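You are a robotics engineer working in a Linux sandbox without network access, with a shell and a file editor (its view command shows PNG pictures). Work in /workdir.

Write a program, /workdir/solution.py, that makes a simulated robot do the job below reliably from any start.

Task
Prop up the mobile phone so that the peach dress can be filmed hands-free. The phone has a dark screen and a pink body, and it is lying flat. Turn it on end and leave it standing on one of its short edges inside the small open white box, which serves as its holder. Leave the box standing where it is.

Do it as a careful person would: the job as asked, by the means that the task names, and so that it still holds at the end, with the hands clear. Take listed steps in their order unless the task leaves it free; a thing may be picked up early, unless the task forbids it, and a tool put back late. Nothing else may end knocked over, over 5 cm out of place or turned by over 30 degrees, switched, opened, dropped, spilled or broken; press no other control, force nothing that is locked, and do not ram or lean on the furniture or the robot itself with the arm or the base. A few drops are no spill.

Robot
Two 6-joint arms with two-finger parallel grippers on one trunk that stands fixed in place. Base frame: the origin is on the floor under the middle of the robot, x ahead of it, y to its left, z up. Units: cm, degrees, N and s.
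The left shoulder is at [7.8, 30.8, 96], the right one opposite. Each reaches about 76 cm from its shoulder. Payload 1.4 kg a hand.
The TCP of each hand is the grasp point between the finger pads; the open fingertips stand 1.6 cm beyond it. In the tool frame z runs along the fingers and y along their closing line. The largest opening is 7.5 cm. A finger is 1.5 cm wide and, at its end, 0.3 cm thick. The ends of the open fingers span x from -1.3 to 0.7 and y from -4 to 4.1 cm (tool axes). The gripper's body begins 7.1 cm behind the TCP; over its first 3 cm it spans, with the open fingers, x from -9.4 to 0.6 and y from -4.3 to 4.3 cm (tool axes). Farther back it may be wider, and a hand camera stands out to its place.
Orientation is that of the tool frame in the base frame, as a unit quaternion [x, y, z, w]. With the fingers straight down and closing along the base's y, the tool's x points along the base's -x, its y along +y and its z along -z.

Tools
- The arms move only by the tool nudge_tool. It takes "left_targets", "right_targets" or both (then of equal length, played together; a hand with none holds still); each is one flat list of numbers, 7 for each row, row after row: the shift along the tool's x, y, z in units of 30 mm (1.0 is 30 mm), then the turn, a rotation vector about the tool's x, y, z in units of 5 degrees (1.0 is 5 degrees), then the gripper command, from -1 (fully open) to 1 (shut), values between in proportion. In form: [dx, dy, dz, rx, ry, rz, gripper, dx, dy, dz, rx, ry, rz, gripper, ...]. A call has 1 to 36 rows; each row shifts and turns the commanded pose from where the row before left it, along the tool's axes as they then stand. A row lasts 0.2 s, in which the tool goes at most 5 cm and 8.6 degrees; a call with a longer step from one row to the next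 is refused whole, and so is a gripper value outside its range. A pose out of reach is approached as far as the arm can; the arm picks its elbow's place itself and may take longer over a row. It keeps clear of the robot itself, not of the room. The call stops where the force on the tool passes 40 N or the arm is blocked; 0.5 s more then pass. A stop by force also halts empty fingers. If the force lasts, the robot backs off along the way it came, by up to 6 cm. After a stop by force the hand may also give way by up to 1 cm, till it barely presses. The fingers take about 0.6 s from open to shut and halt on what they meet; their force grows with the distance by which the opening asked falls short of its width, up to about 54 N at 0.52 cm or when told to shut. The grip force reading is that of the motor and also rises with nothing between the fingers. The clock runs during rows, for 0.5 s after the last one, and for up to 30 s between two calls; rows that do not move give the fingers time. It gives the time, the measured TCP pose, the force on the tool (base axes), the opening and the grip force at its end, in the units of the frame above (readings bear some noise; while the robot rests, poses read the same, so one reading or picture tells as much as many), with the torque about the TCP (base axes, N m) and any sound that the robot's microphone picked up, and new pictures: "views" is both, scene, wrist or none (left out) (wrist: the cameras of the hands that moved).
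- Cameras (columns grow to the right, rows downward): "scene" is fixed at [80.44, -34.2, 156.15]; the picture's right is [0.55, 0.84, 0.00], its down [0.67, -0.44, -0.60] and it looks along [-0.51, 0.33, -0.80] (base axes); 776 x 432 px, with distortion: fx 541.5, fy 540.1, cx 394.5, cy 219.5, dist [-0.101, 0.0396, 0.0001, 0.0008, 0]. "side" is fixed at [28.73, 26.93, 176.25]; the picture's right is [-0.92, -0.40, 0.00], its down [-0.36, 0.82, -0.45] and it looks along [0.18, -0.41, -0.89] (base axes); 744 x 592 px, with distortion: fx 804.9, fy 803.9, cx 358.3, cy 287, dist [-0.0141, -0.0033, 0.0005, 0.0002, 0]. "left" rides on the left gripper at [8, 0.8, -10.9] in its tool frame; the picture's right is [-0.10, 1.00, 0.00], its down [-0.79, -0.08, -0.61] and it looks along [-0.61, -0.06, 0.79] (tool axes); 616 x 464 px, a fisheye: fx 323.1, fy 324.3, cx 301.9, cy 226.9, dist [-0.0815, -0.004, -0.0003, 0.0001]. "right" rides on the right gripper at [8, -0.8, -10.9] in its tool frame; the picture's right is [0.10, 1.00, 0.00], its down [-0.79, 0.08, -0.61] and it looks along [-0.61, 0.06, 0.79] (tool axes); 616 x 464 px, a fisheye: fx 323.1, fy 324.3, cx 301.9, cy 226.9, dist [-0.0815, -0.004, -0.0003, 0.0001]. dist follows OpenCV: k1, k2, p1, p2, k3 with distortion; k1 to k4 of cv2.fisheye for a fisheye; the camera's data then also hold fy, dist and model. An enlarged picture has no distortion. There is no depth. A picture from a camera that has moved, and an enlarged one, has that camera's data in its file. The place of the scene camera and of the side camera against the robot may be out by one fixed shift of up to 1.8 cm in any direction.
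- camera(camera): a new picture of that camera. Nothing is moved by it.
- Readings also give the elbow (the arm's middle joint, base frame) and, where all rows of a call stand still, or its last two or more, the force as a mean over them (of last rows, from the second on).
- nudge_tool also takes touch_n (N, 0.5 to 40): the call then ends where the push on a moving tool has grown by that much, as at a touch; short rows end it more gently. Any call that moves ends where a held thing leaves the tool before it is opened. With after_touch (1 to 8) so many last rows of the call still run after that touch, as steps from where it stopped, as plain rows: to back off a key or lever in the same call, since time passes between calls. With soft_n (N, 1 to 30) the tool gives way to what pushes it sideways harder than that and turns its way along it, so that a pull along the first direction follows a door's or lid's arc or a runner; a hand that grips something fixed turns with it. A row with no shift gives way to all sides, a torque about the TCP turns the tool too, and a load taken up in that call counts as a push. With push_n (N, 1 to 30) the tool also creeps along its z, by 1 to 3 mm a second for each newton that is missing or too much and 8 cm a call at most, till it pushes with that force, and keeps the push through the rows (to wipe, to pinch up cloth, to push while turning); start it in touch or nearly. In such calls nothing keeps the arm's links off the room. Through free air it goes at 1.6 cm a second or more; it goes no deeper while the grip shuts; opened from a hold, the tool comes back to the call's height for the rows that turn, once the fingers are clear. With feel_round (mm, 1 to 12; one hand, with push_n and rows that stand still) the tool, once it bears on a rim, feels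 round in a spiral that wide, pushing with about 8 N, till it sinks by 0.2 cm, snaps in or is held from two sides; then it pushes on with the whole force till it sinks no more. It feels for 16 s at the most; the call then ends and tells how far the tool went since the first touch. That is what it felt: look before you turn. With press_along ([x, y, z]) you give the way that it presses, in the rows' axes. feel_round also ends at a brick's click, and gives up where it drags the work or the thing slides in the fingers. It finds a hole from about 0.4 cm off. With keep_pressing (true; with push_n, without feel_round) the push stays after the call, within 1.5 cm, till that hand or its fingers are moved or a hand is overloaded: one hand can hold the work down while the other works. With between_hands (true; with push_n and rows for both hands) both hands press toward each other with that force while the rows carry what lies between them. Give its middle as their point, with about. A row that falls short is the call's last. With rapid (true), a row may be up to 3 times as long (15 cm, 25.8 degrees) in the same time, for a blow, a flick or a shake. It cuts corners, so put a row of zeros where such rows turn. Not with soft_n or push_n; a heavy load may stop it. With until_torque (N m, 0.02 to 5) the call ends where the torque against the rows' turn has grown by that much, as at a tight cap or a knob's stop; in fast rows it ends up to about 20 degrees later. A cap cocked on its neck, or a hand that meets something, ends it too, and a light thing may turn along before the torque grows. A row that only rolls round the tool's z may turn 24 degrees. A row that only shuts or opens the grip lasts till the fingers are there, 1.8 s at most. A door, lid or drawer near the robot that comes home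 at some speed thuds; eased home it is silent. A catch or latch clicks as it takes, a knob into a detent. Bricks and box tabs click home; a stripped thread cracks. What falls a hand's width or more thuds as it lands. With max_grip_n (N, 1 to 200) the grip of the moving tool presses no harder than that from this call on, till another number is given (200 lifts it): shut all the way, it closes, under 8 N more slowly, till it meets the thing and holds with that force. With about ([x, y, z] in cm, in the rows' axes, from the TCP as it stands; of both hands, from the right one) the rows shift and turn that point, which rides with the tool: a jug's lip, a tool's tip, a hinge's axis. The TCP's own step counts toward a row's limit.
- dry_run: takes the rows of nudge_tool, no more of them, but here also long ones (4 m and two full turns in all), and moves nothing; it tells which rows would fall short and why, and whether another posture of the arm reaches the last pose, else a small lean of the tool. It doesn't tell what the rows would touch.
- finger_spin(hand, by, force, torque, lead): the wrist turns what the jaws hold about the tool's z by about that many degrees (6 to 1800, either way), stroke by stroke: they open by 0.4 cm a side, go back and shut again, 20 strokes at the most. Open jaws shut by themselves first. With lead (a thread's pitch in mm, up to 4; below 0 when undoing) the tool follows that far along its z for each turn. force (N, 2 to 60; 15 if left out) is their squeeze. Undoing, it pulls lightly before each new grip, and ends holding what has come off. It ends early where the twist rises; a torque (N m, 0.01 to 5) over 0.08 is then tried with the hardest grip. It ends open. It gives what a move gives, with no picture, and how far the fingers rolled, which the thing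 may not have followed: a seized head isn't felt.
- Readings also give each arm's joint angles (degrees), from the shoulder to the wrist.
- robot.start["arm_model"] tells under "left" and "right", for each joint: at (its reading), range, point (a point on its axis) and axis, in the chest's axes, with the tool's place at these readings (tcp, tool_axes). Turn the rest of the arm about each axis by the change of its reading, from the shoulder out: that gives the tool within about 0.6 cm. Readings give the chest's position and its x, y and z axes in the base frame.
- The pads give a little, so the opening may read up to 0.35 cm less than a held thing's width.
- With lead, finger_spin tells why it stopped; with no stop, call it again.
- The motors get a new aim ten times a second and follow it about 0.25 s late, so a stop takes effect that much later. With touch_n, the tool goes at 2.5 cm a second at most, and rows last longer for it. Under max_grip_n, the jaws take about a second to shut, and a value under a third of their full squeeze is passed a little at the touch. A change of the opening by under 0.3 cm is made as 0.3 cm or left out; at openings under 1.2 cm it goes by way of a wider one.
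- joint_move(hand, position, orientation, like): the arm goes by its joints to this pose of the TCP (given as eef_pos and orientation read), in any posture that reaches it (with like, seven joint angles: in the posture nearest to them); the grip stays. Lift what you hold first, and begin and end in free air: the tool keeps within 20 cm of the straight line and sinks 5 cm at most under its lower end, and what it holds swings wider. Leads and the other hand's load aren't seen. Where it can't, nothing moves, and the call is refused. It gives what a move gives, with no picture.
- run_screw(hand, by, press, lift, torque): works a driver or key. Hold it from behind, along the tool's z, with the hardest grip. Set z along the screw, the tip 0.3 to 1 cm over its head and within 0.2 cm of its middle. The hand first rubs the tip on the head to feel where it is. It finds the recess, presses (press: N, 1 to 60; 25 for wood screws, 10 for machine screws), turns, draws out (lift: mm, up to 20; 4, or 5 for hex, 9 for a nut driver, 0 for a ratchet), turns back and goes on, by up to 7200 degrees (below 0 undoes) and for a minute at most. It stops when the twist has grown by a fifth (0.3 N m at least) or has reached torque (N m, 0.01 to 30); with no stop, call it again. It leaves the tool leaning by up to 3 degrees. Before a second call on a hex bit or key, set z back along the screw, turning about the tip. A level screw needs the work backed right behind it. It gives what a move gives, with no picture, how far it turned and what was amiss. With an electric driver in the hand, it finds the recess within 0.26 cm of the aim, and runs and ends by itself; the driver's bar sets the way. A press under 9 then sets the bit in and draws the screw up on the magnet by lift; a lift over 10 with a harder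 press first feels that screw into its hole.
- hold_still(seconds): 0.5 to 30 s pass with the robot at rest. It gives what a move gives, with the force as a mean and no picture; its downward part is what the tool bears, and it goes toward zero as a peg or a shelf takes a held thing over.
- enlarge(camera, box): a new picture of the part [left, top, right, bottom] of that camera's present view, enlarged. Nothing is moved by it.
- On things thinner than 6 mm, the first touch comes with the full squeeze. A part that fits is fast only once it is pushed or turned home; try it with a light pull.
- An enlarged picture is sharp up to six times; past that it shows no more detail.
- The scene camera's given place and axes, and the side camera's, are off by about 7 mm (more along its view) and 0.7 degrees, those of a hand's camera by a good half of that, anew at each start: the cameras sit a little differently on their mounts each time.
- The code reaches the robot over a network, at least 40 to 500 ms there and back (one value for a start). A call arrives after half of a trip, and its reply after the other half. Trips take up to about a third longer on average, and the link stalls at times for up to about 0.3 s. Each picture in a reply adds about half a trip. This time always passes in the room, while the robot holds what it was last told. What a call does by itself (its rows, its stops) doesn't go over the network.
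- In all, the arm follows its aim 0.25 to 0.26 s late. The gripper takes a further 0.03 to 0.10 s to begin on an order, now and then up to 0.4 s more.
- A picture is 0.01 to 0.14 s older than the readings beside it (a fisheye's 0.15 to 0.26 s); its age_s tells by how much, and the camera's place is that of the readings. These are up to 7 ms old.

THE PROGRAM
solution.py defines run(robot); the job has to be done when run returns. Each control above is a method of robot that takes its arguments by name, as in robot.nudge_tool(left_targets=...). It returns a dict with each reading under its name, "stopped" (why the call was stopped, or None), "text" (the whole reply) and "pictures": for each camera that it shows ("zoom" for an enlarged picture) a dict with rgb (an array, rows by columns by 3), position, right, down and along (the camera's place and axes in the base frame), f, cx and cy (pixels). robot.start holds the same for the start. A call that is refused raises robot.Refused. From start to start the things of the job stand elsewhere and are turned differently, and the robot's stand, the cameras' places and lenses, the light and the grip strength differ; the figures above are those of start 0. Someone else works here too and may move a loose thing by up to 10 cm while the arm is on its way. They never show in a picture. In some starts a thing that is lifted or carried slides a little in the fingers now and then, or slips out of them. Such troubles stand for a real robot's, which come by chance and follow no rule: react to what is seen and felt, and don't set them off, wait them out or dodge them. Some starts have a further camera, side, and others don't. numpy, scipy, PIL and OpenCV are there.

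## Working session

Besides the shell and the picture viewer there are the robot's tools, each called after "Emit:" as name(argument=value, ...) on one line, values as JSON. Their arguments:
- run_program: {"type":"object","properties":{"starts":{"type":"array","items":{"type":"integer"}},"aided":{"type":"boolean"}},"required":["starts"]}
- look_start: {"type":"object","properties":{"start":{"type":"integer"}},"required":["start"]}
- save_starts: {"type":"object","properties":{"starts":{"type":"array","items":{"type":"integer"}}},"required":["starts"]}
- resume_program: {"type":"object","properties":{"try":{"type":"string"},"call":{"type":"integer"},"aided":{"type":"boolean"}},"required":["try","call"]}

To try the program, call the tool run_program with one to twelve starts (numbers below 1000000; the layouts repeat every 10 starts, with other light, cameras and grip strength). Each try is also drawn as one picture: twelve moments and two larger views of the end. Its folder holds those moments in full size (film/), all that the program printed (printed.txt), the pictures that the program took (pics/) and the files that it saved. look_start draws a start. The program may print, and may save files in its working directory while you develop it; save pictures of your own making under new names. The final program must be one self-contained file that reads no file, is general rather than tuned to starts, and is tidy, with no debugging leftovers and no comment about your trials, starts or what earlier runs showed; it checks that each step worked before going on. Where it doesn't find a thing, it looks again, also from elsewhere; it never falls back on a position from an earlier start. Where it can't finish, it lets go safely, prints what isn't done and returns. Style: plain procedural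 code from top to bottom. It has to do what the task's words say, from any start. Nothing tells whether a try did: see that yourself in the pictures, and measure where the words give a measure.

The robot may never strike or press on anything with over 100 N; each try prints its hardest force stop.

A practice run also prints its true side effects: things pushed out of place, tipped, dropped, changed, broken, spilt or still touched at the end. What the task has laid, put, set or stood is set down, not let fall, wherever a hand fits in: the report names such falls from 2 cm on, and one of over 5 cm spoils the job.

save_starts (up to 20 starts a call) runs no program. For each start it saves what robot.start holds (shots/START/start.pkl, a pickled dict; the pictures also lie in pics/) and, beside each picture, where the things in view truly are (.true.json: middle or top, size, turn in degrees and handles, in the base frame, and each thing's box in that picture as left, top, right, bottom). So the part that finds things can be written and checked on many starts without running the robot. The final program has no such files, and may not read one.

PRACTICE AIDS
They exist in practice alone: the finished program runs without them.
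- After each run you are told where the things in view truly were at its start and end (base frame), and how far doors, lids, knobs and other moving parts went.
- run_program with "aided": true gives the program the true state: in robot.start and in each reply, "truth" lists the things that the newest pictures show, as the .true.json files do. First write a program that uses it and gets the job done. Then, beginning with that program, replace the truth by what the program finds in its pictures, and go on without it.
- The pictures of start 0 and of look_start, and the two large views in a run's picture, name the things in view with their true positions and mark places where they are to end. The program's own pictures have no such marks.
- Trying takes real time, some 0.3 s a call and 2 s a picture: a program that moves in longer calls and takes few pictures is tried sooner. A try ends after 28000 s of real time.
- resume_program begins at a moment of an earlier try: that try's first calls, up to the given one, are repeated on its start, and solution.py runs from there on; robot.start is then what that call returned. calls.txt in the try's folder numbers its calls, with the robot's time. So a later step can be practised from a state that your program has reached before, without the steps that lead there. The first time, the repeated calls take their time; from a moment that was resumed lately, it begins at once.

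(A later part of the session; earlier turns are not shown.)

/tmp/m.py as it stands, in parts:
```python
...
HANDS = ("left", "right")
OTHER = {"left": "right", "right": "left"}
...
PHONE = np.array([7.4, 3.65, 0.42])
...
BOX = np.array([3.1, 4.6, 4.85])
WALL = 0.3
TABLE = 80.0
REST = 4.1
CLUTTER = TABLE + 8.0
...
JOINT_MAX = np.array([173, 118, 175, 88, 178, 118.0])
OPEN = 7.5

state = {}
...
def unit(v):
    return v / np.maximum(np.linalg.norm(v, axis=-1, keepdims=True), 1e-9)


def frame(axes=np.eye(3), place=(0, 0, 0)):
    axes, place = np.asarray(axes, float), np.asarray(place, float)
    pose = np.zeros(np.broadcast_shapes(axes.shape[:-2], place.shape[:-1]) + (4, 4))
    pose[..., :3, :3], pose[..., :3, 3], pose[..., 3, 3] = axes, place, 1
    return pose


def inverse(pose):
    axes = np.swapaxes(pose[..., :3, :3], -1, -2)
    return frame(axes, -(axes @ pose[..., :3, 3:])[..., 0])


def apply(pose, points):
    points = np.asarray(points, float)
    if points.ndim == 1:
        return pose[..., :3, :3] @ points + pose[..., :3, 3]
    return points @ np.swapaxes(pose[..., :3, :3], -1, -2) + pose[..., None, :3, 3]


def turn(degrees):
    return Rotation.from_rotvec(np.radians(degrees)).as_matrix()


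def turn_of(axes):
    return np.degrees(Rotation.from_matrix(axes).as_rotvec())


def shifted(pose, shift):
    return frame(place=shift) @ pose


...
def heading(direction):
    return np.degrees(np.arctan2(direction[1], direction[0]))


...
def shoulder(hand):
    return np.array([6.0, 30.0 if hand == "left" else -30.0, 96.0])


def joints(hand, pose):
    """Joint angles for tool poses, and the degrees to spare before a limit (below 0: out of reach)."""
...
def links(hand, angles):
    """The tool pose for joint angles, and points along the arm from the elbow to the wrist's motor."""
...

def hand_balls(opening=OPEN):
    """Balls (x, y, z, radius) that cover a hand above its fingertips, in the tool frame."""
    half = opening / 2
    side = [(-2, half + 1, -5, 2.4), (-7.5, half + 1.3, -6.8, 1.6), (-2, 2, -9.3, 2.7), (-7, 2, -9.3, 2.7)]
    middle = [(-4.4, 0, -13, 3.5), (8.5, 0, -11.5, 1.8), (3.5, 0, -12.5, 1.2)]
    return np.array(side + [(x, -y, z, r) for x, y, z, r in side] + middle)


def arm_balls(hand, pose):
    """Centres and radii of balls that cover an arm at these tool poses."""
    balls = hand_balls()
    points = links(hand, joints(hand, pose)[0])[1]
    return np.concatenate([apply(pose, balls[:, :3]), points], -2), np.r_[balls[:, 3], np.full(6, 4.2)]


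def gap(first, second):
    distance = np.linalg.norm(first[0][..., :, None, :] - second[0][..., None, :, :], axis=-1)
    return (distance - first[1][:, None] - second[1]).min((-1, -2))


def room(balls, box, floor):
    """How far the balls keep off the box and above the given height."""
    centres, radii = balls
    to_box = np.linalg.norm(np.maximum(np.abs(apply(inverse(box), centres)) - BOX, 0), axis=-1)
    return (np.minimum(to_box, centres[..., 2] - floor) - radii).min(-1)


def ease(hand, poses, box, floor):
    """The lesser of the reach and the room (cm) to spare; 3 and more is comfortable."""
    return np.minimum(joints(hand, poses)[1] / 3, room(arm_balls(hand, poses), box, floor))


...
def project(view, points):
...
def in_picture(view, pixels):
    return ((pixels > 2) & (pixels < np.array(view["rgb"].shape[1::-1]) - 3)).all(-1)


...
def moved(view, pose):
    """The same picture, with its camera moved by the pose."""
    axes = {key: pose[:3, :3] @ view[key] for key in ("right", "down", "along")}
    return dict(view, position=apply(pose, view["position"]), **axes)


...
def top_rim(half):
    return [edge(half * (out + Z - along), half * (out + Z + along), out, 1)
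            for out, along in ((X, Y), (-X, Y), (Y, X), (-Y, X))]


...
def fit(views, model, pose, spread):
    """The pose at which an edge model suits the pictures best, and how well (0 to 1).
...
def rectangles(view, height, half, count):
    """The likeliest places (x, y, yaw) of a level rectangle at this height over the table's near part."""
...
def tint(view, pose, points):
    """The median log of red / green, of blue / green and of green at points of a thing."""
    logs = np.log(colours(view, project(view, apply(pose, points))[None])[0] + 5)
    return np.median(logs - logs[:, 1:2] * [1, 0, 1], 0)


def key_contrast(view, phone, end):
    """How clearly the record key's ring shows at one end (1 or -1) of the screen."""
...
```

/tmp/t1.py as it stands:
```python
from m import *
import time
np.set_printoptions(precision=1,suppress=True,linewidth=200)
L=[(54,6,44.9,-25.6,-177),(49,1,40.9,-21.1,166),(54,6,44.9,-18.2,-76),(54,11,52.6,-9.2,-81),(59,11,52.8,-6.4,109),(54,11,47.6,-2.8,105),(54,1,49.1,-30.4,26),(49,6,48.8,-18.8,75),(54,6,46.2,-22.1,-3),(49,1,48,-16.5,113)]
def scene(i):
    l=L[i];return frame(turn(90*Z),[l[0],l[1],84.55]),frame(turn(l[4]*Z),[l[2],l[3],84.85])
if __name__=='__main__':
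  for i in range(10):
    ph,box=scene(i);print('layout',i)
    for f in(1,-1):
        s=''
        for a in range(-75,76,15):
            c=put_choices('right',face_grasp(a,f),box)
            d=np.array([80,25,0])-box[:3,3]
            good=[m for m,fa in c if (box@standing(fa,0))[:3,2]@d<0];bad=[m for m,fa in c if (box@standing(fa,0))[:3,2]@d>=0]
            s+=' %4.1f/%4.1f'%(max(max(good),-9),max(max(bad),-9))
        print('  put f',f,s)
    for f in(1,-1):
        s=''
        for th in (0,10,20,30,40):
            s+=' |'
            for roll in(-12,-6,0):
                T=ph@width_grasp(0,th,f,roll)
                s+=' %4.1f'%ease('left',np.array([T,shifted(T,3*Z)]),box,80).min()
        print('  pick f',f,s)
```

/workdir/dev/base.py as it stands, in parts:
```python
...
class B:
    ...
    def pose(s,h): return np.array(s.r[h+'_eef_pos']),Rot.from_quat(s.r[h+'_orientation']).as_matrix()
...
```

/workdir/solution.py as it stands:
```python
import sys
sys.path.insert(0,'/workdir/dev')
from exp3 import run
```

```bash
cd /workdir/src; cat > c_plan.py <<'E'
# ---------------------------------------------------------------- planning

def width_grasp(along, tilt, flip):
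    """The tool in the phone's frame, with the fingers on the two long edges."""
    return frame(turn(tilt * Y) @ np.diag([flip, -flip, -1]), along * X)


def face_grasp(tilt, flip):
    """The tool in the phone's frame, with the fingers on the screen and the back at the camera end."""
    return frame(turn(tilt * Z) @ np.stack([-flip * Y, flip * Z, -X], 1), 5.2 * X)


def backed(pose, distance):
    return pose @ frame(place=-distance * Z)


def rolled(hand, phone, grasp, roll):
    """A width grasp on the lying phone, rolled so that the finger nearer to the shoulder is the lower."""
    near = np.sign((shoulder(hand) - phone[:3, 3]) @ phone[:3, 1])
    return phone @ frame(turn(-near * np.sign(phone[2, 2]) * roll * X)) @ grasp


def over(pose):
    """Where a hand waits and looks before it goes down to this pose."""
    return shifted(pose, 5 * Z - 9 * pose[:3, :3] @ GAZE)


def standing(way, height):
    """The phone in the box's frame, with its foot this high over the floor; way is (facing, lean)."""
    axes = turn(way[0] * Z) @ turn(way[1] * Y) @ np.stack([Z, -Y, X], 1)
    depth = np.clip(1 - height / INSIDE, 0, 1)
    foot = depth * (1.1 * np.sign(axes[0, 0]) - INSIDE * axes[0, 0]) * X + (WALL - BOX[2] + height) * Z
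    return frame(axes, foot + PHONE[0] * axes[:, 0])


def best_put(hand, grasp, box):
    """(merit, way) of the best way to stand a phone held like this in the box."""
    ways = list(itertools.product((0, -12, 12, 180, 168, 192), (-4, 4, -9, 9)))
    phones = box @ np.array([[standing(way, height) for height in (0, 7, 13)] for way in ways])
    poses = np.concatenate([phones @ grasp, backed(phones[:, :1] @ grasp, 6)], 1)
    merit = np.minimum(ease(hand, poses, box, CLUTTER - 2).min(1), 4)
    merit -= [0.3 * (facing % 180 != 0) + 0.1 * abs(lean + 4) ** 0.5 for facing, lean in ways]
    merit -= 0.6 * (phones[:, 0, :3, 2] @ (state["dress"] - box[:3, 3]) > 0)
    return merit.max(), ways[merit.argmax()]


def meeting_places():
    random = np.random.default_rng(0)
    axes = Rotation.from_quat(random.normal(size=(12000, 4))).as_matrix()
    places = random.uniform([42, -12, CLUTTER + 3], [54, 12, CLUTTER + 10], (12000, 3))
    return frame(axes, places + np.abs(axes[:, 2] * PHONE).sum(1)[:, None] * Z)


def best_meeting(giver, grasp, start, box):
    """(merit, the phone's pose, the taker's grasp) of the best hand-over that leads on to the box."""
    taker, phones = OTHER[giver], state["meetings"]
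    reach = np.min([joints(giver, backed(phones @ grasp, back))[1] for back in (0, 6)], 0) / 3
    phones, reach = phones[reach > 2], reach[reach > 2]
    giving = arm_balls(giver, phones @ grasp)
    spare = np.minimum(np.minimum(reach, 4), room(giving, box, CLUTTER))
    effort = np.abs(joints(giver, phones @ grasp)[0] - joints(giver, start)[0]).max(1) / 120 + (phones[:, 2, 3] - CLUTTER) / 15
    best = (-np.inf, None, None)
    for hold, merit, way in state["holds"][taker]:
        if merit < best[0]:
            break
        reach = np.min([joints(taker, backed(phones @ hold, back))[1] for back in (0, 9)], 0) / 3
        able = reach > 2
        if not able.any():
            continue
        taking = arm_balls(taker, phones[able] @ hold, AJAR)
        onward = joints(taker, phones[able] @ hold)[0] - joints(taker, box @ standing(way, 13) @ hold)[0]
        merits = np.min([spare[able], reach[able], room(taking, box, CLUTTER),
                         2.5 + gap(taking, (giving[0][able], giving[1]))], 0)
        merits += merit - 4 - effort[able] - np.abs(onward).max(1) / 200
        if merits.max() > best[0]:
            best = (merits.max(), phones[able][merits.argmax()], hold)
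    return best


def rank_holds(box):
    """For each hand, its face grasps with their merit and way for this box, the best first."""
    holds = [face_grasp(tilt, flip) for tilt in range(-60, 61, 10) for flip in (1, -1)]
    ranked = {hand: sorted(((hold, *best_put(hand, hold, box)) for hold in holds), key=lambda item: -item[1])
              for hand in HANDS}
    return {hand: [item for item in ranked[hand] if item[1] > -1] for hand in HANDS}


def best_pick(phone, box):
    """(merit, hand, grasp, roll) of the best width grasp on the lying phone."""
    best = (-np.inf, None, None, None)
    upside = frame(turn(180 * (phone[2, 2] < 0) * X))
    for hand, along, tilt, flip in itertools.product(HANDS, (-2.5, -0.5), (-30, -15, 0, 10, 20, 30, 40), (1, -1)):
        grasp = upside @ width_grasp(along, tilt, flip)
        options = []
        for roll in (0, 8, 12):
            down, coming = (rolled(hand, phone, grasp, r) for r in (roll, max(roll, 8)))
            poses = np.array([down, shifted(coming, 3 * Z), over(coming)])
            options.append((min(ease(hand, poses, box, TABLE - 1).min(), 4) - roll / 15, roll))
        merit, roll = max(options)
        if merit > max(best[0], -1):
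            merit += best_meeting(hand, grasp, phone @ grasp, box)[0] - 4
            if merit > best[0]:
                best = (merit, hand, grasp, roll)
    return best


E
python3 - <<'E'
import re
s=open('a_geometry.py').read()
s=s.replace('OPEN = 7.5\n','OPEN, AJAR = 7.5, 4.0\nGAZE = np.array([-0.61, 0, 0.79])\n').replace('WALL = 0.3\n','WALL = 0.3\nINSIDE = 2 * BOX[2] - WALL\n')
open('a_geometry.py','w').write(s)
s=open('b_arm.py').read()
s=s.replace('def arm_balls(hand, pose):','def arm_balls(hand, pose, opening=OPEN):').replace('balls = hand_balls()\n','balls = hand_balls(opening)\n').replace('def hand_balls(opening=OPEN)','def hand_balls(opening)')
open('b_arm.py','w').write(s)
E
cat a_geometry.py b_arm.py c_plan.py d_vision.py > /tmp/m.py; cd /tmp; cat > t4.py <<'E'
from t1 import *
state['meetings']=meeting_places();state['dress']=np.array([80,25,80.])
def desc(G): 
    return 'x%.1f th%.0f f%d'%(G[0,3],np.degrees(np.arcsin(-G[0,2])),np.sign(G[0,0]))
for i in range(10):
    ph,box=scene(i);t=time.time();state['holds']=rank_holds(box);t1=time.time()
    m,h,G,roll=best_pick(ph,box);t2=time.time()
    m2,P,H=best_meeting(h,G,ph@G,box)
    m3,way=best_put(OTHER[h],H,box)
    print(i,'%.1f %s %s r%d'%(m,h,desc(G),roll),'| %.1f'%m2,P[:3,3],P[:3,0],P[:3,2],'a%.0f f%d'%(heading(-H[:3,2]),H[2,1]),'gap %.1f'%gap(arm_balls(h,P@G),arm_balls(OTHER[h],P@H,AJAR)),'| %.1f'%m3,way,'dress',(box@standing(way,0))[:3,2]@(state['dress']-box[:3,3])<0,'%.1f %.1f'%(t1-t,t2-t1))
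    print('    L',joints(h,ph@G)[0],joints(h,P@G)[0],' R',joints(OTHER[h],P@H)[0],joints(OTHER[h],box@standing(way,7)@H)[0])
E
python3 t4.py
```

```text
0 1.2 left x-2.5 th40 f1 r0 | 1.2 [50.2  1.8 96.1] [-0.8  0.6 -0.1] [0.3 0.5 0.8] a40 f1 gap 1.8 | 2.8 (168, -9) dress False 0.1 1.1
    L [ 21.8  58.1  51.8  52.8  53.3 -62.5] [22.1 37.4 72.2 27.5 55.4 10.3]  R [ 52.1  23.7 114.3 -20.7 140.9  83.7] [-15.1  15.8  98.2  62.2  49.3  82. ]
1 1.9 left x-0.5 th30 f1 r0 | 1.9 [50.2  1.8 96.1] [-0.8  0.6 -0.1] [0.3 0.5 0.8] a30 f1 gap 2.3 | 3.4 (180, -4) dress False 0.1 0.7
    L [ 30.2  51.9  60.9  51.   64.4 -56.1] [21.7 43.3 58.1 48.1 54.   2.9]  R [ 55.2  28.2 110.5 -21.  153.6  84.8] [ -4.7   4.4 106.1  60.3  61.1 100.6]
2 1.6 left x-0.5 th20 f1 r12 | 2.4 [42.8 11.4 96.6] [-0.9  0.4 -0. ] [0.3 0.8 0.5] a50 f-1 gap 1.5 | 4.0 (0, -4) dress True 0.1 0.6
    L [ 25.6  75.4  13.8  81.9  72.  -63. ] [ 6.3 30.8 86.7 50.  29.6  1.7]  R [ 69.1  39.8  75.7  34.2 131.7 -88.5] [ 21.5  -3.6 115.6  18.4  98.3   1.8]
3 1.8 left x-0.5 th20 f1 r8 | 2.3 [42.8 11.4 96.6] [-0.9  0.4 -0. ] [0.3 0.8 0.5] a50 f-1 gap 1.5 | 4.0 (0, -4) dress True 0.1 0.6
    L [ 20.5  61.   42.1  69.6  71.3 -68.3] [ 6.3 30.8 86.7 50.  29.6  1.7]  R [ 69.1  39.8  75.7  34.2 131.7 -88.5] [ 30.2  21.3  86.2  25.1 108.6  11.1]
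4 0.1 left x-0.5 th30 f1 r12 | 1.5 [42.8  2.8 94.6] [-0.6  0.8  0.2] [ 0.1 -0.1  1. ] a50 f-1 gap 0.2 | 4.0 (180, -4) dress True 0.1 0.4
    L [ 15.8  76.5  13.8  80.9  61.2 -71.9] [ 36.   36.8  63.3  62.3  83.7 -16.3]  R [ 67.4  39.  101.6 -28.  158.8 -60.7] [ 31.2  22.8  84.5  23.6 101.8   4.9]
5 1.8 left x-0.5 th20 f1 r8 | 2.3 [42.8 11.4 96.6] [-0.9  0.4 -0. ] [0.3 0.8 0.5] a50 f-1 gap 1.5 | 4.0 (180, -4) dress True 0.1 0.6
    L [ 20.5  61.   42.1  69.6  71.3 -68.3] [ 6.3 30.8 86.7 50.  29.6  1.7]  R [ 69.1  39.8  75.7  34.2 131.7 -88.5] [ 40.1  19.2  88.8  25.5 111.5  14. ]
6 1.1 left x-0.5 th40 f1 r8 | 1.6 [50.2  1.8 96.1] [-0.8  0.6 -0.1] [0.3 0.5 0.8] a30 f1 gap 2.1 | 3.6 (180, 9) dress True 0.1 0.7
    L [ 24.8  61.7  45.2  53.7  54.3 -58.9] [21.4 32.9 79.8 24.8 55.   9.8]  R [ 55.2  28.2 110.5 -21.  153.6  84.8] [  14.5   14.2   95.6   55.   117.6 -102.8]
7 2.3 left x-0.5 th20 f1 r0 | 2.3 [42.8 11.4 96.6] [-0.9  0.4 -0. ] [0.3 0.8 0.5] a50 f-1 gap 1.5 | 4.0 (180, -4) dress True 0.1 0.6
    L [ 28.1  51.1  60.9  58.4  72.4 -60.4] [ 6.3 30.8 86.7 50.  29.6  1.7]  R [ 69.1  39.8  75.7  34.2 131.7 -88.5] [ 24.9  11.4  97.7  29.8 121.8  25.9]
8 1.4 left x-0.5 th40 f1 r0 | 1.4 [50.2  1.8 96.1] [-0.8  0.6 -0.1] [0.3 0.5 0.8] a30 f1 gap 2.1 | 3.1 (-12, -4) dress False 0.1 1.1
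    L [ 19.7  56.4  55.   52.8  52.8 -65. ] [21.4 32.9 79.8 24.8 55.   9.8]  R [ 55.2  28.2 110.5 -21.  153.6  84.8] [ -5.5  15.6  92.9  62.2  61.1 100.8]
9 2.0 left x-0.5 th20 f1 r8 | 2.5 [42.8 11.4 96.6] [-0.9  0.4 -0. ] [0.3 0.8 0.5] a50 f-1 gap 1.5 | 4.0 (180, -4) dress True 0.1 0.3
    L [ 33.   59.   46.1  63.7  73.3 -55.3] [ 6.3 30.8 86.7 50.  29.6  1.7]  R [ 69.1  39.8  75.7  34.2 131.7 -88.5] [ 19.6   3.2 109.   17.7  90.   -5.2]
```

```bash
cd /workdir/src; python3 - <<'E'
s=open('b_arm.py').read()
s=s.replace('''    """How far the balls keep off the box and above the given height."""
    centres, radii = balls
    to_box = np.linalg.norm(np.maximum(np.abs(apply(inverse(box), centres)) - BOX, 0), axis=-1)
    return (np.minimum(to_box, centres[..., 2] - floor) - radii).min(-1)
''','''    """How far the balls keep off the box, off the robot's chest and above the given height."""
    centres, radii = balls
    to_box = np.linalg.norm(np.maximum(np.abs(apply(inverse(box), centres)) - BOX, 0), axis=-1)
    to_chest = np.maximum(centres[..., 0] - 14, centres[..., 2] - 100)
    return (np.min([to_box, to_chest, centres[..., 2] - floor], 0) - radii).min(-1)
''')
open('b_arm.py','w').write(s)
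s=open('c_plan.py').read()
s=s.replace('''def meeting_places():
    random = np.random.default_rng(0)
    axes = Rotation.from_quat(random.normal(size=(12000, 4))).as_matrix()
    places = random.uniform([42, -12, CLUTTER + 3], [54, 12, CLUTTER + 10], (12000, 3))
    return frame(axes, places + np.abs(axes[:, 2] * PHONE).sum(1)[:, None] * Z)


def best_meeting(giver, grasp, start, box):
    """(merit, the phone's pose, the taker's grasp) of the best hand-over that leads on to the box."""
    taker, phones = OTHER[giver], state["meetings"]
''','''def meeting_places(near=None):
    """Poses of the phone low over the middle of the table: of all kinds, or near a given one."""
    random = np.random.default_rng(0)
    if near is None:
        axes = Rotation.from_quat(random.normal(size=(12000, 4))).as_matrix()
        places = random.uniform([44, -12, CLUTTER], [54, 12, CLUTTER + 16], (12000, 3))
    else:
        axes = turn(random.normal(size=(3000, 3)) * 10) @ near[:3, :3]
        places = near[:3, 3] + random.normal(size=(3000, 3)) * 2.5
    places[:, 0] = np.maximum(places[:, 0], 44)
    places[:, 2] = np.maximum(places[:, 2], CLUTTER + 2 + np.abs(axes[:, 2] * PHONE).sum(1))
    return frame(axes, places)


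def best_meeting(giver, grasp, start, box, phones):
    """(merit, the phone's pose, the taker's grasp) of the best hand-over that leads on to the box."""
    taker = OTHER[giver]
''')
s=s.replace('''    upside = frame(turn(180 * (phone[2, 2] < 0) * X))
''','''    upside, meetings = frame(turn(180 * (phone[2, 2] < 0) * X)), meeting_places()
''')
s=s.replace("merit += best_meeting(hand, grasp, phone @ grasp, box)[0] - 4","merit += 0.5 * (best_meeting(hand, grasp, phone @ grasp, box, meetings)[0] - 4)")
open('c_plan.py','w').write(s)
E
cat > e_motion.py <<'E'
# ---------------------------------------------------------------- moving

def call(name, **arguments):
    reply = getattr(state["robot"], name)(**arguments)
    state["now"].update(reply)
    return reply


def tool(hand):
    now = state["now"]
    return frame(Rotation.from_quat(now[hand + "_orientation"]).as_matrix(), now[hand + "_eef_pos"])


def follow(hand, poses, pace=2.0, **options):
    """Move the tool from where it is through these poses, pace cm a row. False if it was stopped."""
    rows, last = [], tool(hand)
    for pose in poses:
        step = inverse(last) @ pose
        shift, spin = step[:3, 3], turn_of(step[:3, :3])
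        count = int(max(np.linalg.norm(shift) / pace, np.linalg.norm(spin) / 7)) + 1
        rows += [[*turn(-spin * k / count) @ shift / count / 3, *spin / count / 5, state["jaws"][hand]] for k in range(count)]
        last = pose
    for first in range(0, len(rows), 36):
        reply = call("nudge_tool", **{hand + "_targets": np.ravel(rows[first:first + 36]).tolist()}, **options)
        if reply["stopped"]:
            log("stopped", hand, reply["stopped"])  #D
            return False
    return True


def set_jaws(hand, opening):
    state["jaws"][hand] = 1 - 2 * opening / OPEN
    call("nudge_tool", **{hand + "_targets": [0, 0, 0, 0, 0, 0, state["jaws"][hand]] * 2})
    return state["now"][hand + "_opening"]


def burden(hand, poses):
    """Balls that cover an arm with its fingertips and with the phone, if it holds that."""
    centres, radii = arm_balls(hand, poses, state["now"][hand + "_opening"])
    points = np.array([[-0.5, 4, 0.5], [-0.5, -4, 0.5]])
    if state["grasps"][hand] is not None:
        points = apply(inverse(state["grasps"][hand]), np.array(list(itertools.product((-1, 0, 1), (-1, 1), (0,)))) * PHONE)
    return np.concatenate([centres, apply(poses, points)], -2), np.r_[radii, np.ones(len(points))]


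def travel(hand, goal, box):
    """Go to a pose joint by joint, on an arc that keeps off the box, the clutter and the other arm."""
    start, other = tool(hand), burden(OTHER[hand], tool(OTHER[hand]))
    first, last = joints(hand, start)[0], joints(hand, goal)[0]
    sweep = links(hand, first + np.linspace(0, 1, 21)[:, None] * (last - first))[0]
    steps = inverse(sweep[:-1]) @ sweep[1:]
    rows = np.maximum(np.linalg.norm(steps[:, :3, 3], axis=1) / 2.5, np.linalg.norm(turn_of(steps[:, :3, :3]), axis=1) / 5.5)
    share = np.linspace(0, 1, int(25 * rows.max()) + 3)
    share = 0.5 * share + 0.25 * (1 - np.cos(np.pi * share))
    direct = links(hand, first + share[:, None] * (last - first))[0]
    inward = unit((shoulder(hand) - direct[:, :3, 3]) * [1, 1, 0])
    arcs = []
    for rise, pull in itertools.product((0, 3, 6, 10, 15), (0, 6, 12)):
        poses = shifted(direct, np.sin(np.pi * share)[:, None] ** 0.7 * (rise * Z + pull * inward))
        balls = burden(hand, poses)
        spare = np.min([joints(hand, poses)[1], room(balls, box, CLUTTER), gap(balls, other)], 0)
        wanted = np.minimum(2.5, np.minimum(spare[0] + 6 * share, spare[-1] + 6 * (1 - share)))
        arcs.append(((spare - wanted).min() - (rise + pull) / 20, rise, pull, poses))
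    merit, rise, pull, poses = max(arcs, key=lambda arc: arc[0])
    log("travel", hand, "%.1f" % merit, rise, pull, len(poses))  #D
    return follow(hand, [*poses[1:-1], goal], pace=4)


def park(hand, box):
    goal = frame(np.diag([-1, 1, -1]), [27, 1.25 * shoulder(hand)[1], 101])
    if np.linalg.norm(tool(hand)[:3, 3] - goal[:3, 3]) > 4:
        travel(hand, goal, box)


E
cat > f_look.py <<'E'
# ---------------------------------------------------------------- looking

def lens(camera):
    """The camera's data as it stands now."""
    view = state["lenses"][camera]
    return moved(view, tool(camera) @ state["mounts"][camera]) if camera in HANDS else view


def picture(camera, pose=None, half=None):
    """A new picture: the whole view, or the part of it round a block. None if that is out of view."""
    if pose is None:
        view = state["robot"].camera(camera=camera)
        log_picture(camera, view, camera)  #D
        view = view["pictures"][camera]
    else:
        whole = lens(camera)
        pixels = project(whole, apply(pose, np.array(list(itertools.product((-1, 1), repeat=3))) * half))
        low, high = np.maximum(pixels.min(0), 0), np.minimum(pixels.max(0), whole["rgb"].shape[1::-1])
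        if (high - low).min() < 20:
            return None
        view = state["robot"].enlarge(camera=camera, box=np.r_[low, high].astype(int).tolist())
        log_picture(camera, view, "zoom")  #D
        view = view["pictures"]["zoom"]
    if camera in HANDS:
        view = moved(view, tool(camera) @ state["mounts"][camera] @ inverse(tool(camera)))
    return view


def check_mount(hand):
    """Measure where the hand's camera really sits, from how it sees the open fingers."""
    view = moved(picture(hand, shifted(tool(hand), -0.5 * tool(hand)[:3, 2]), [2.2, 5.5, 2.2]), inverse(tool(hand)))
    fingers, quality = fit([view], finger_edges, frame(), [0.6, 0.6, 0.6, 0.4, 0.4, 0.4])
    log("mount", hand, "%.2f" % quality, fingers[:3, 3], turn_of(fingers[:3, :3]))  #D
    if quality > 0.55:
        state["mounts"][hand] = inverse(fingers) @ state["mounts"][hand]
    return quality > 0.55


def table_tint(view):
    points = np.array(list(itertools.product(range(48, 64, 2), range(-30, 31, 3), [TABLE])))
    points = points[in_picture(view, project(view, points))]
    return tint(view, frame(), points) if len(points) else np.zeros(3)


def search(view, model, half, heights, suits):
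    """The best fit in a whole picture of a level thing whose top has the right colour, and its quality."""
    table, best = table_tint(view), (None, 0)
    rim = np.vstack(top_rim(half - [0.17, 0.17, 0]))[:, :3]
    for height in heights:
        for x, y, yaw in rectangles(view, height + half[2], half - 0.25, 4):
            pose, quality = fit([view], model, frame(turn(yaw * Z), [x, y, height]), [0.8, 0.8, 1, 0.7, 0.7, 3])
            if quality > best[1] and suits(*(tint(view, pose, rim) - table)):
                best = (pose, quality)
    return best


def is_white(red, green, blue):
    return green > 0.05 and blue - red > 0.15


def is_pink(red, green, blue):
    return red + blue > 0.03 and red > -0.15


def level(pose, height):
    return frame(turn(heading(pose[:3, 0]) * Z), [*pose[:2, 3], height])


def find_box(views):
    """The box as each camera sees it, for the cameras that do."""
    found = {}
    for camera, view in views.items():
        pose, quality = search(view, box_edges, BOX, [TABLE + BOX[2]], is_white)
        if quality > 0.35:
            pose, quality = fit([picture(camera, pose, BOX + 1.5)], box_edges, pose, [0.7, 0.7, 0.7, 1, 1, 2])
            log("box", camera, "%.2f" % quality, pose[:3, 3], turn_of(pose[:3, :3]))  #D
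            if quality > 0.5:
                found[camera] = pose
    return found


def find_phone(views):
    """The lying phone, with its x toward the camera end; None if no camera shows it."""
    found = []
    for camera, view in views.items():
        pose, quality = search(view, phone_edges, PHONE, [TABLE + REST + 0.45, TABLE + 0.45], is_pink)
        if quality > 0.35:
            close = picture(camera, pose, PHONE + 1.5)
            pose, quality = fit([close], phone_edges, pose, [0.7, 0.7, 0.7, 2, 2, 2])
            ring = [key_contrast(close, pose, end) for end in (-1, 1)]
            log("phone", camera, "%.2f" % quality, pose[:3, 3], turn_of(pose[:3, :3]), np.array(ring))  #D
            if quality > 0.4 and max(ring) > 0.15:
                found.append((quality, pose @ frame(turn(180 * np.argmax(ring) * Z))))
    return max(found, key=lambda item: item[0])[1] if found else None


def see_phone(hand, guess, slack, tilt):
    """The phone as a hand's own camera sees it near a guess, or None."""
    view = picture(hand, guess, PHONE + 1 + 1.5 * slack)
    if view is None:
        return None
    pose, quality = fit([view], phone_edges, guess, [slack] * 3 + [tilt] * 3)
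    note_fit(guess=guess, pose=pose, view=view)  #D
    log("see", hand, "%.2f" % quality, pose[:3, 3] - guess[:3, 3], turn_of(pose[:3, :3] @ guess[:3, :3].T))  #D
    return pose if quality > 0.35 else None


E
cat > g_task.py <<'E'
# ---------------------------------------------------------------- the steps

TIPS = np.array([[x, y, 1.6] for y in (-OPEN / 2, OPEN / 2) for x in (-0.7, 0.45)])


def tip_heights(phone, pose):
    """How high each fingertip stands over the lying phone's upper face, the lower first."""
    heights = apply(inverse(phone) @ pose, TIPS)[:, 2] * np.sign(phone[2, 2]) - 0.45
    return np.sort(heights.reshape(2, 2).min(1))


def straddle_path(hand, phone, grasp, roll):
    """Poses that bring the barely wider jaws round the phone: aim, near finger down, far finger down, home."""
    up = phone[:3, 2] * np.sign(phone[2, 2])
    outward = phone[:3, 1] * np.sign((phone[:3, 3] - shoulder(hand)) @ phone[:3, 1])
    depth = 1.7 if phone[2, 3] > TABLE + REST / 2 + 0.45 else 0.8
    poses = []
    for lean, height, aside in ((max(roll, 8), 0.8, -0.5), (max(roll, 8), -0.6, 0.03), (max(roll, 4), None, 0.2), (roll, -depth, 0.1)):
        pose = rolled(hand, phone, grasp, lean)
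        near, far = tip_heights(phone, pose)
        drop = near - height if height is not None else far + 0.3
        if height == -depth:
            drop = (near + far) / 2 + depth
        off = (apply(pose, TIPS).mean(0) - phone[:3, 3]) @ outward
        poses.append(shifted(pose, (aside - off) * outward - drop * up))
    return poses


def pick(hand, phone, grasp, roll, box):
    """Take the lying phone by its width and lift it."""
    set_jaws(hand, OPEN)
    travel(hand, over(rolled(hand, phone, grasp, max(roll, 8))), box)
    check_mount(hand)
    phone = see_phone(hand, phone, 2.0, 4)
    for attempt in range(12):
        if phone is None:
            return False
        path = straddle_path(hand, phone, grasp, roll)
        miss = phone[:3, :3].T @ (path[0] - tool(hand))[:3, 3]
        twist = turn_of(path[0][:3, :3] @ tool(hand)[:3, :3].T)
        log(" aim", miss, twist)  #D
        if (np.abs(miss) > [0.6, 0.12, 0.3]).any() or np.abs(twist).max() > 1.5:
            follow(hand, [shifted(path[0], 1.6 * (path[0] - path[1])[:3, 3]), path[0]], pace=0.8 if attempt else 1.5)
            phone = see_phone(hand, phone, 0.7, 2)
            continue
        follow(hand, path[1:], pace=0.5)
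        phone = see_phone(hand, phone, 0.5, 2)
        log(" down", phone is not None and tip_heights(phone, tool(hand)), phone is not None and (inverse(phone) @ tool(hand))[:3, 3], state["now"][hand + "_wrist_force"])  #D
        if phone is not None and tip_heights(phone, tool(hand))[1] < -0.45:
            width = set_jaws(hand, 0)
            log(" shut", width)  #D
            if width > 6.5:
                state["grasps"][hand] = inverse(phone) @ tool(hand)
                follow(hand, [shifted(tool(hand), 2 * Z), shifted(over(tool(hand)), 0 * Z)], pace=1.0)
                return True
            set_jaws(hand, OPEN)
        follow(hand, [shifted(tool(hand), 3 * Z)], pace=1.0)
        phone = None if phone is None else see_phone(hand, phone, 0.7, 2)
    return False


def held(hand):
    """The held phone as the hand's own camera sees it, or None."""
    phone = see_phone(hand, tool(hand) @ inverse(state["grasps"][hand]), 0.7, 5)
    log(" held", state["now"][hand + "_opening"], state["now"][hand + "_gripper_force"])  #D
    if phone is not None:
        state["grasps"][hand] = inverse(phone) @ tool(hand)
    return phone


def run(robot):
    start = robot.start
    state.update(robot=robot, now=dict(start), jaws={hand: -1 for hand in HANDS}, grasps={hand: None for hand in HANDS},
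                 mounts={hand: frame() for hand in HANDS}, lenses=dict(start["pictures"]), dress=np.array([80, 25, TABLE]))
    for hand in HANDS:
        state["lenses"][hand] = moved(start["pictures"][hand], inverse(tool(hand)))
    views = {camera: view for camera, view in start["pictures"].items() if camera not in HANDS}
    boxes, phone = find_box(views), find_phone(views)
    box = level(list(boxes.values())[0], TABLE + BOX[2])
    phone = level(phone, TABLE + REST + 0.45)
    state["holds"] = rank_holds(box)
    merit, hand, grasp, roll = best_pick(phone, box)
    log("plan", "%.1f" % merit, hand, grasp[:3, 3], grasp[:3, 0], roll)  #D
    park(OTHER[hand], box)
    if not pick(hand, phone, grasp, roll, box):
        return
    held(hand)
    grasp = state["grasps"][hand]
    meeting = best_meeting(hand, grasp, tool(hand), box, meeting_places())[1]
    merit, meeting, hold = best_meeting(hand, grasp, tool(hand), box, meeting_places(meeting))
    travel(hand, meeting @ grasp, box)
    phone = held(hand)
    taker = OTHER[hand]
    travel(taker, backed(phone @ hold, 9), box)
    check_mount(taker)
    see_phone(taker, phone, 2, 5)
    picture("scene")
    state["now"].update(robot.hold_still(seconds=5))
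    held(hand)
E
cat > z_debug.py <<'E'


import pickle as _pickle, traceback as _tb
np.set_printoptions(precision=2, suppress=True, linewidth=200)
_LOG = []
_TRUE = {}


def log(*a):
    print("%5.1f" % state["now"]["clock"], *a)


def log_picture(camera, reply, key):
    _LOG.append(dict(cam=camera, pic=reply["pictures"][key], tools={h: tool(h) for h in HANDS}, mounts=dict(state["mounts"]),
                     grasps=dict(state["grasps"]), truth=reply.get("truth"), clock=state["now"]["clock"], n=len(_LOG)))
    for t in reply.get("truth") or []:
        if "centre" in t and len(t.get("size", [])) == 3 and t["name"] in ("phone", "small gift box", "glasses case"):
            v = (t["centre"], t.get("yaw"), t.get("tilt"))
            if t["name"] not in _TRUE or np.abs(np.subtract(_TRUE[t["name"]][0], v[0])).max() > 0.35:
                log("      TRUE", t["name"], *v)
                _TRUE[t["name"]] = v


def note_fit(view=None, **k):
    _LOG[-1].setdefault("fits", []).append(k)


_run = run


def run(robot):
    _LOG.clear(); _TRUE.clear()
    try:
        _run(robot)
    except Exception:
        print(_tb.format_exc()[-900:])
    _pickle.dump(_LOG, open("log.pkl", "wb"))
E
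cat > ../build.sh <<'E'
#!/bin/bash
cd /workdir/src
cat [a-g]_*.py > /tmp/m_plain.py
grep -v '#D$' /tmp/m_plain.py > /workdir/final.py
cat /tmp/m_plain.py z_debug.py > /workdir/dev/m.py
if [ "$1" = final ]; then cp /workdir/final.py /workdir/solution.py; else cp /workdir/dev/m.py /workdir/solution.py; fi
python3 -m py_compile /workdir/solution.py /workdir/final.py && wc -l /workdir/final.py
E
chmod +x ../build.sh; ../build.sh; cp ../dev/m.py /tmp/m.py; cd /tmp; sed -i 's/best_meeting(h,G,ph@G,box)/best_meeting(h,G,ph@G,box,meeting_places(best_meeting(h,G,ph@G,box,meeting_places())[1]))/' t4.py; python3 t4.py
```

```text
727 /workdir/final.py
0 2.7 left x-2.5 th40 f1 r0 | 1.5 [53.5  8.7 93.6] [-0.8  0.5  0.2] [0.4 0.4 0.8] a40 f1 gap 1.8 | 2.8 (168, -9) dress False 0.1 0.9
    L [ 21.8  58.1  51.8  52.8  53.3 -62.5] [14.2 50.7 50.7 50.3 56.1  6.2]  R [ 50.4  35.1  91.4  -0.5 128.2  93.3] [-15.1  15.8  98.2  62.2  49.3  82. ]
1 2.9 left x-0.5 th40 f1 r0 | 2.0 [50.2  0.1 93.9] [-0.8  0.5  0.2] [0.4 0.5 0.7] a30 f1 gap 2.1 | 3.4 (180, -4) dress False 0.1 0.6
    L [ 27.3  47.4  71.9  39.6  55.2 -56.1] [22.4 42.6 67.1 36.3 54.6 20.6]  R [ 49.7  21.7 107.5   3.8 137.   91.7] [ -4.7   4.4 106.1  60.3  61.1 100.6]
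2 2.3 left x-0.5 th20 f1 r12 | 2.5 [44.   6.5 94. ] [-0.9  0.4  0.2] [0.4 0.6 0.7] a50 f-1 gap 1.5 | 4.0 (0, -4) dress True 0.1 0.5
    L [ 25.6  75.4  13.8  81.9  72.  -63. ] [16.4 38.8 71.9 56.6 47.6 11.4]  R [ 62.9  24.8 103.6   8.2 119.5 -86.5] [ 21.5  -3.6 115.6  18.4  98.3   1.8]
3 2.5 left x-0.5 th30 f1 r0 | 1.4 [46.9  8.7 93.3] [-0.8  0.6  0.1] [0.4 0.5 0.8] a50 f-1 gap 0.2 | 4.0 (0, -4) dress True 0.1 0.5
    L [ 17.3  56.1  52.7  61.4  61.5 -70.2] [13.7 41.5 67.4 56.7 46.5 -4.8]  R [ 64.   43.6  78.6  17.9 134.3 -74.5] [ 30.2  21.3  86.2  25.1 108.6  11.1]
4 1.4 left x-2.5 th40 f1 r12 | 0.7 [48.9  9.4 93.6] [-0.4  0.9  0.3] [ 0.1 -0.3  1. ] a60 f-1 gap -0.3 | 3.5 (180, -4) dress True 0.1 0.3
    L [ 15.   77.5  13.8  76.5  51.6 -70.8] [ 25.1  46.1  51.5  66.7  73.7 -39.4]  R [ 63.1  61.2  56.2   0.3 156.9 -49.8] [ 31.7  17.   99.2   4.6 102.9   3. ]
5 2.5 left x-0.5 th30 f1 r0 | 1.4 [46.9  8.7 93.3] [-0.8  0.6  0.1] [0.4 0.5 0.8] a50 f-1 gap 0.2 | 4.0 (180, -4) dress True 0.1 0.6
    L [ 17.3  56.1  52.7  61.4  61.5 -70.2] [13.7 41.5 67.4 56.7 46.5 -4.8]  R [ 64.   43.6  78.6  17.9 134.3 -74.5] [ 40.1  19.2  88.8  25.5 111.5  14. ]
6 2.3 left x-0.5 th40 f1 r8 | 1.7 [50.3  8.9 93.6] [-0.9  0.4  0.2] [0.3 0.5 0.8] a30 f1 gap 2.1 | 3.6 (180, 9) dress True 0.1 0.4
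    L [ 24.8  61.7  45.2  53.7  54.3 -58.9] [14.8 31.7 82.7 32.9 61.5 17. ]  R [ 54.   29.8 101.3  -6.7 132.3  89.7] [  14.5   14.2   95.6   55.   117.6 -102.8]
7 3.0 left x-0.5 th20 f1 r0 | 2.4 [44.   6.5 94. ] [-0.9  0.4  0.2] [0.4 0.6 0.7] a50 f-1 gap 1.5 | 4.0 (180, -4) dress True 0.1 0.5
    L [ 28.1  51.1  60.9  58.4  72.4 -60.4] [16.4 38.8 71.9 56.6 47.6 11.4]  R [ 62.9  24.8 103.6   8.2 119.5 -86.5] [ 24.9  11.4  97.7  29.8 121.8  25.9]
8 2.7 left x-0.5 th40 f1 r0 | 1.6 [50.2  0.1 93.9] [-0.8  0.5  0.2] [0.4 0.5 0.7] a30 f1 gap 2.1 | 3.1 (-12, -4) dress False 0.1 0.9
    L [ 19.7  56.4  55.   52.8  52.8 -65. ] [22.4 42.6 67.1 36.3 54.6 20.6]  R [ 49.7  21.7 107.5   3.8 137.   91.7] [ -5.5  15.6  92.9  62.2  61.1 100.8]
9 2.6 left x-0.5 th30 f1 r0 | 1.6 [46.9  8.7 93.3] [-0.8  0.6  0.1] [0.4 0.5 0.8] a50 f-1 gap 0.2 | 4.0 (180, -4) dress True 0.1 0.3
    L [ 30.2  51.9  60.9  51.   64.4 -56.1] [13.7 41.5 67.4 56.7 46.5 -4.8]  R [ 64.   43.6  78.6  17.9 134.3 -74.5] [ 19.6   3.2 109.   17.7  90.   -5.2]
```

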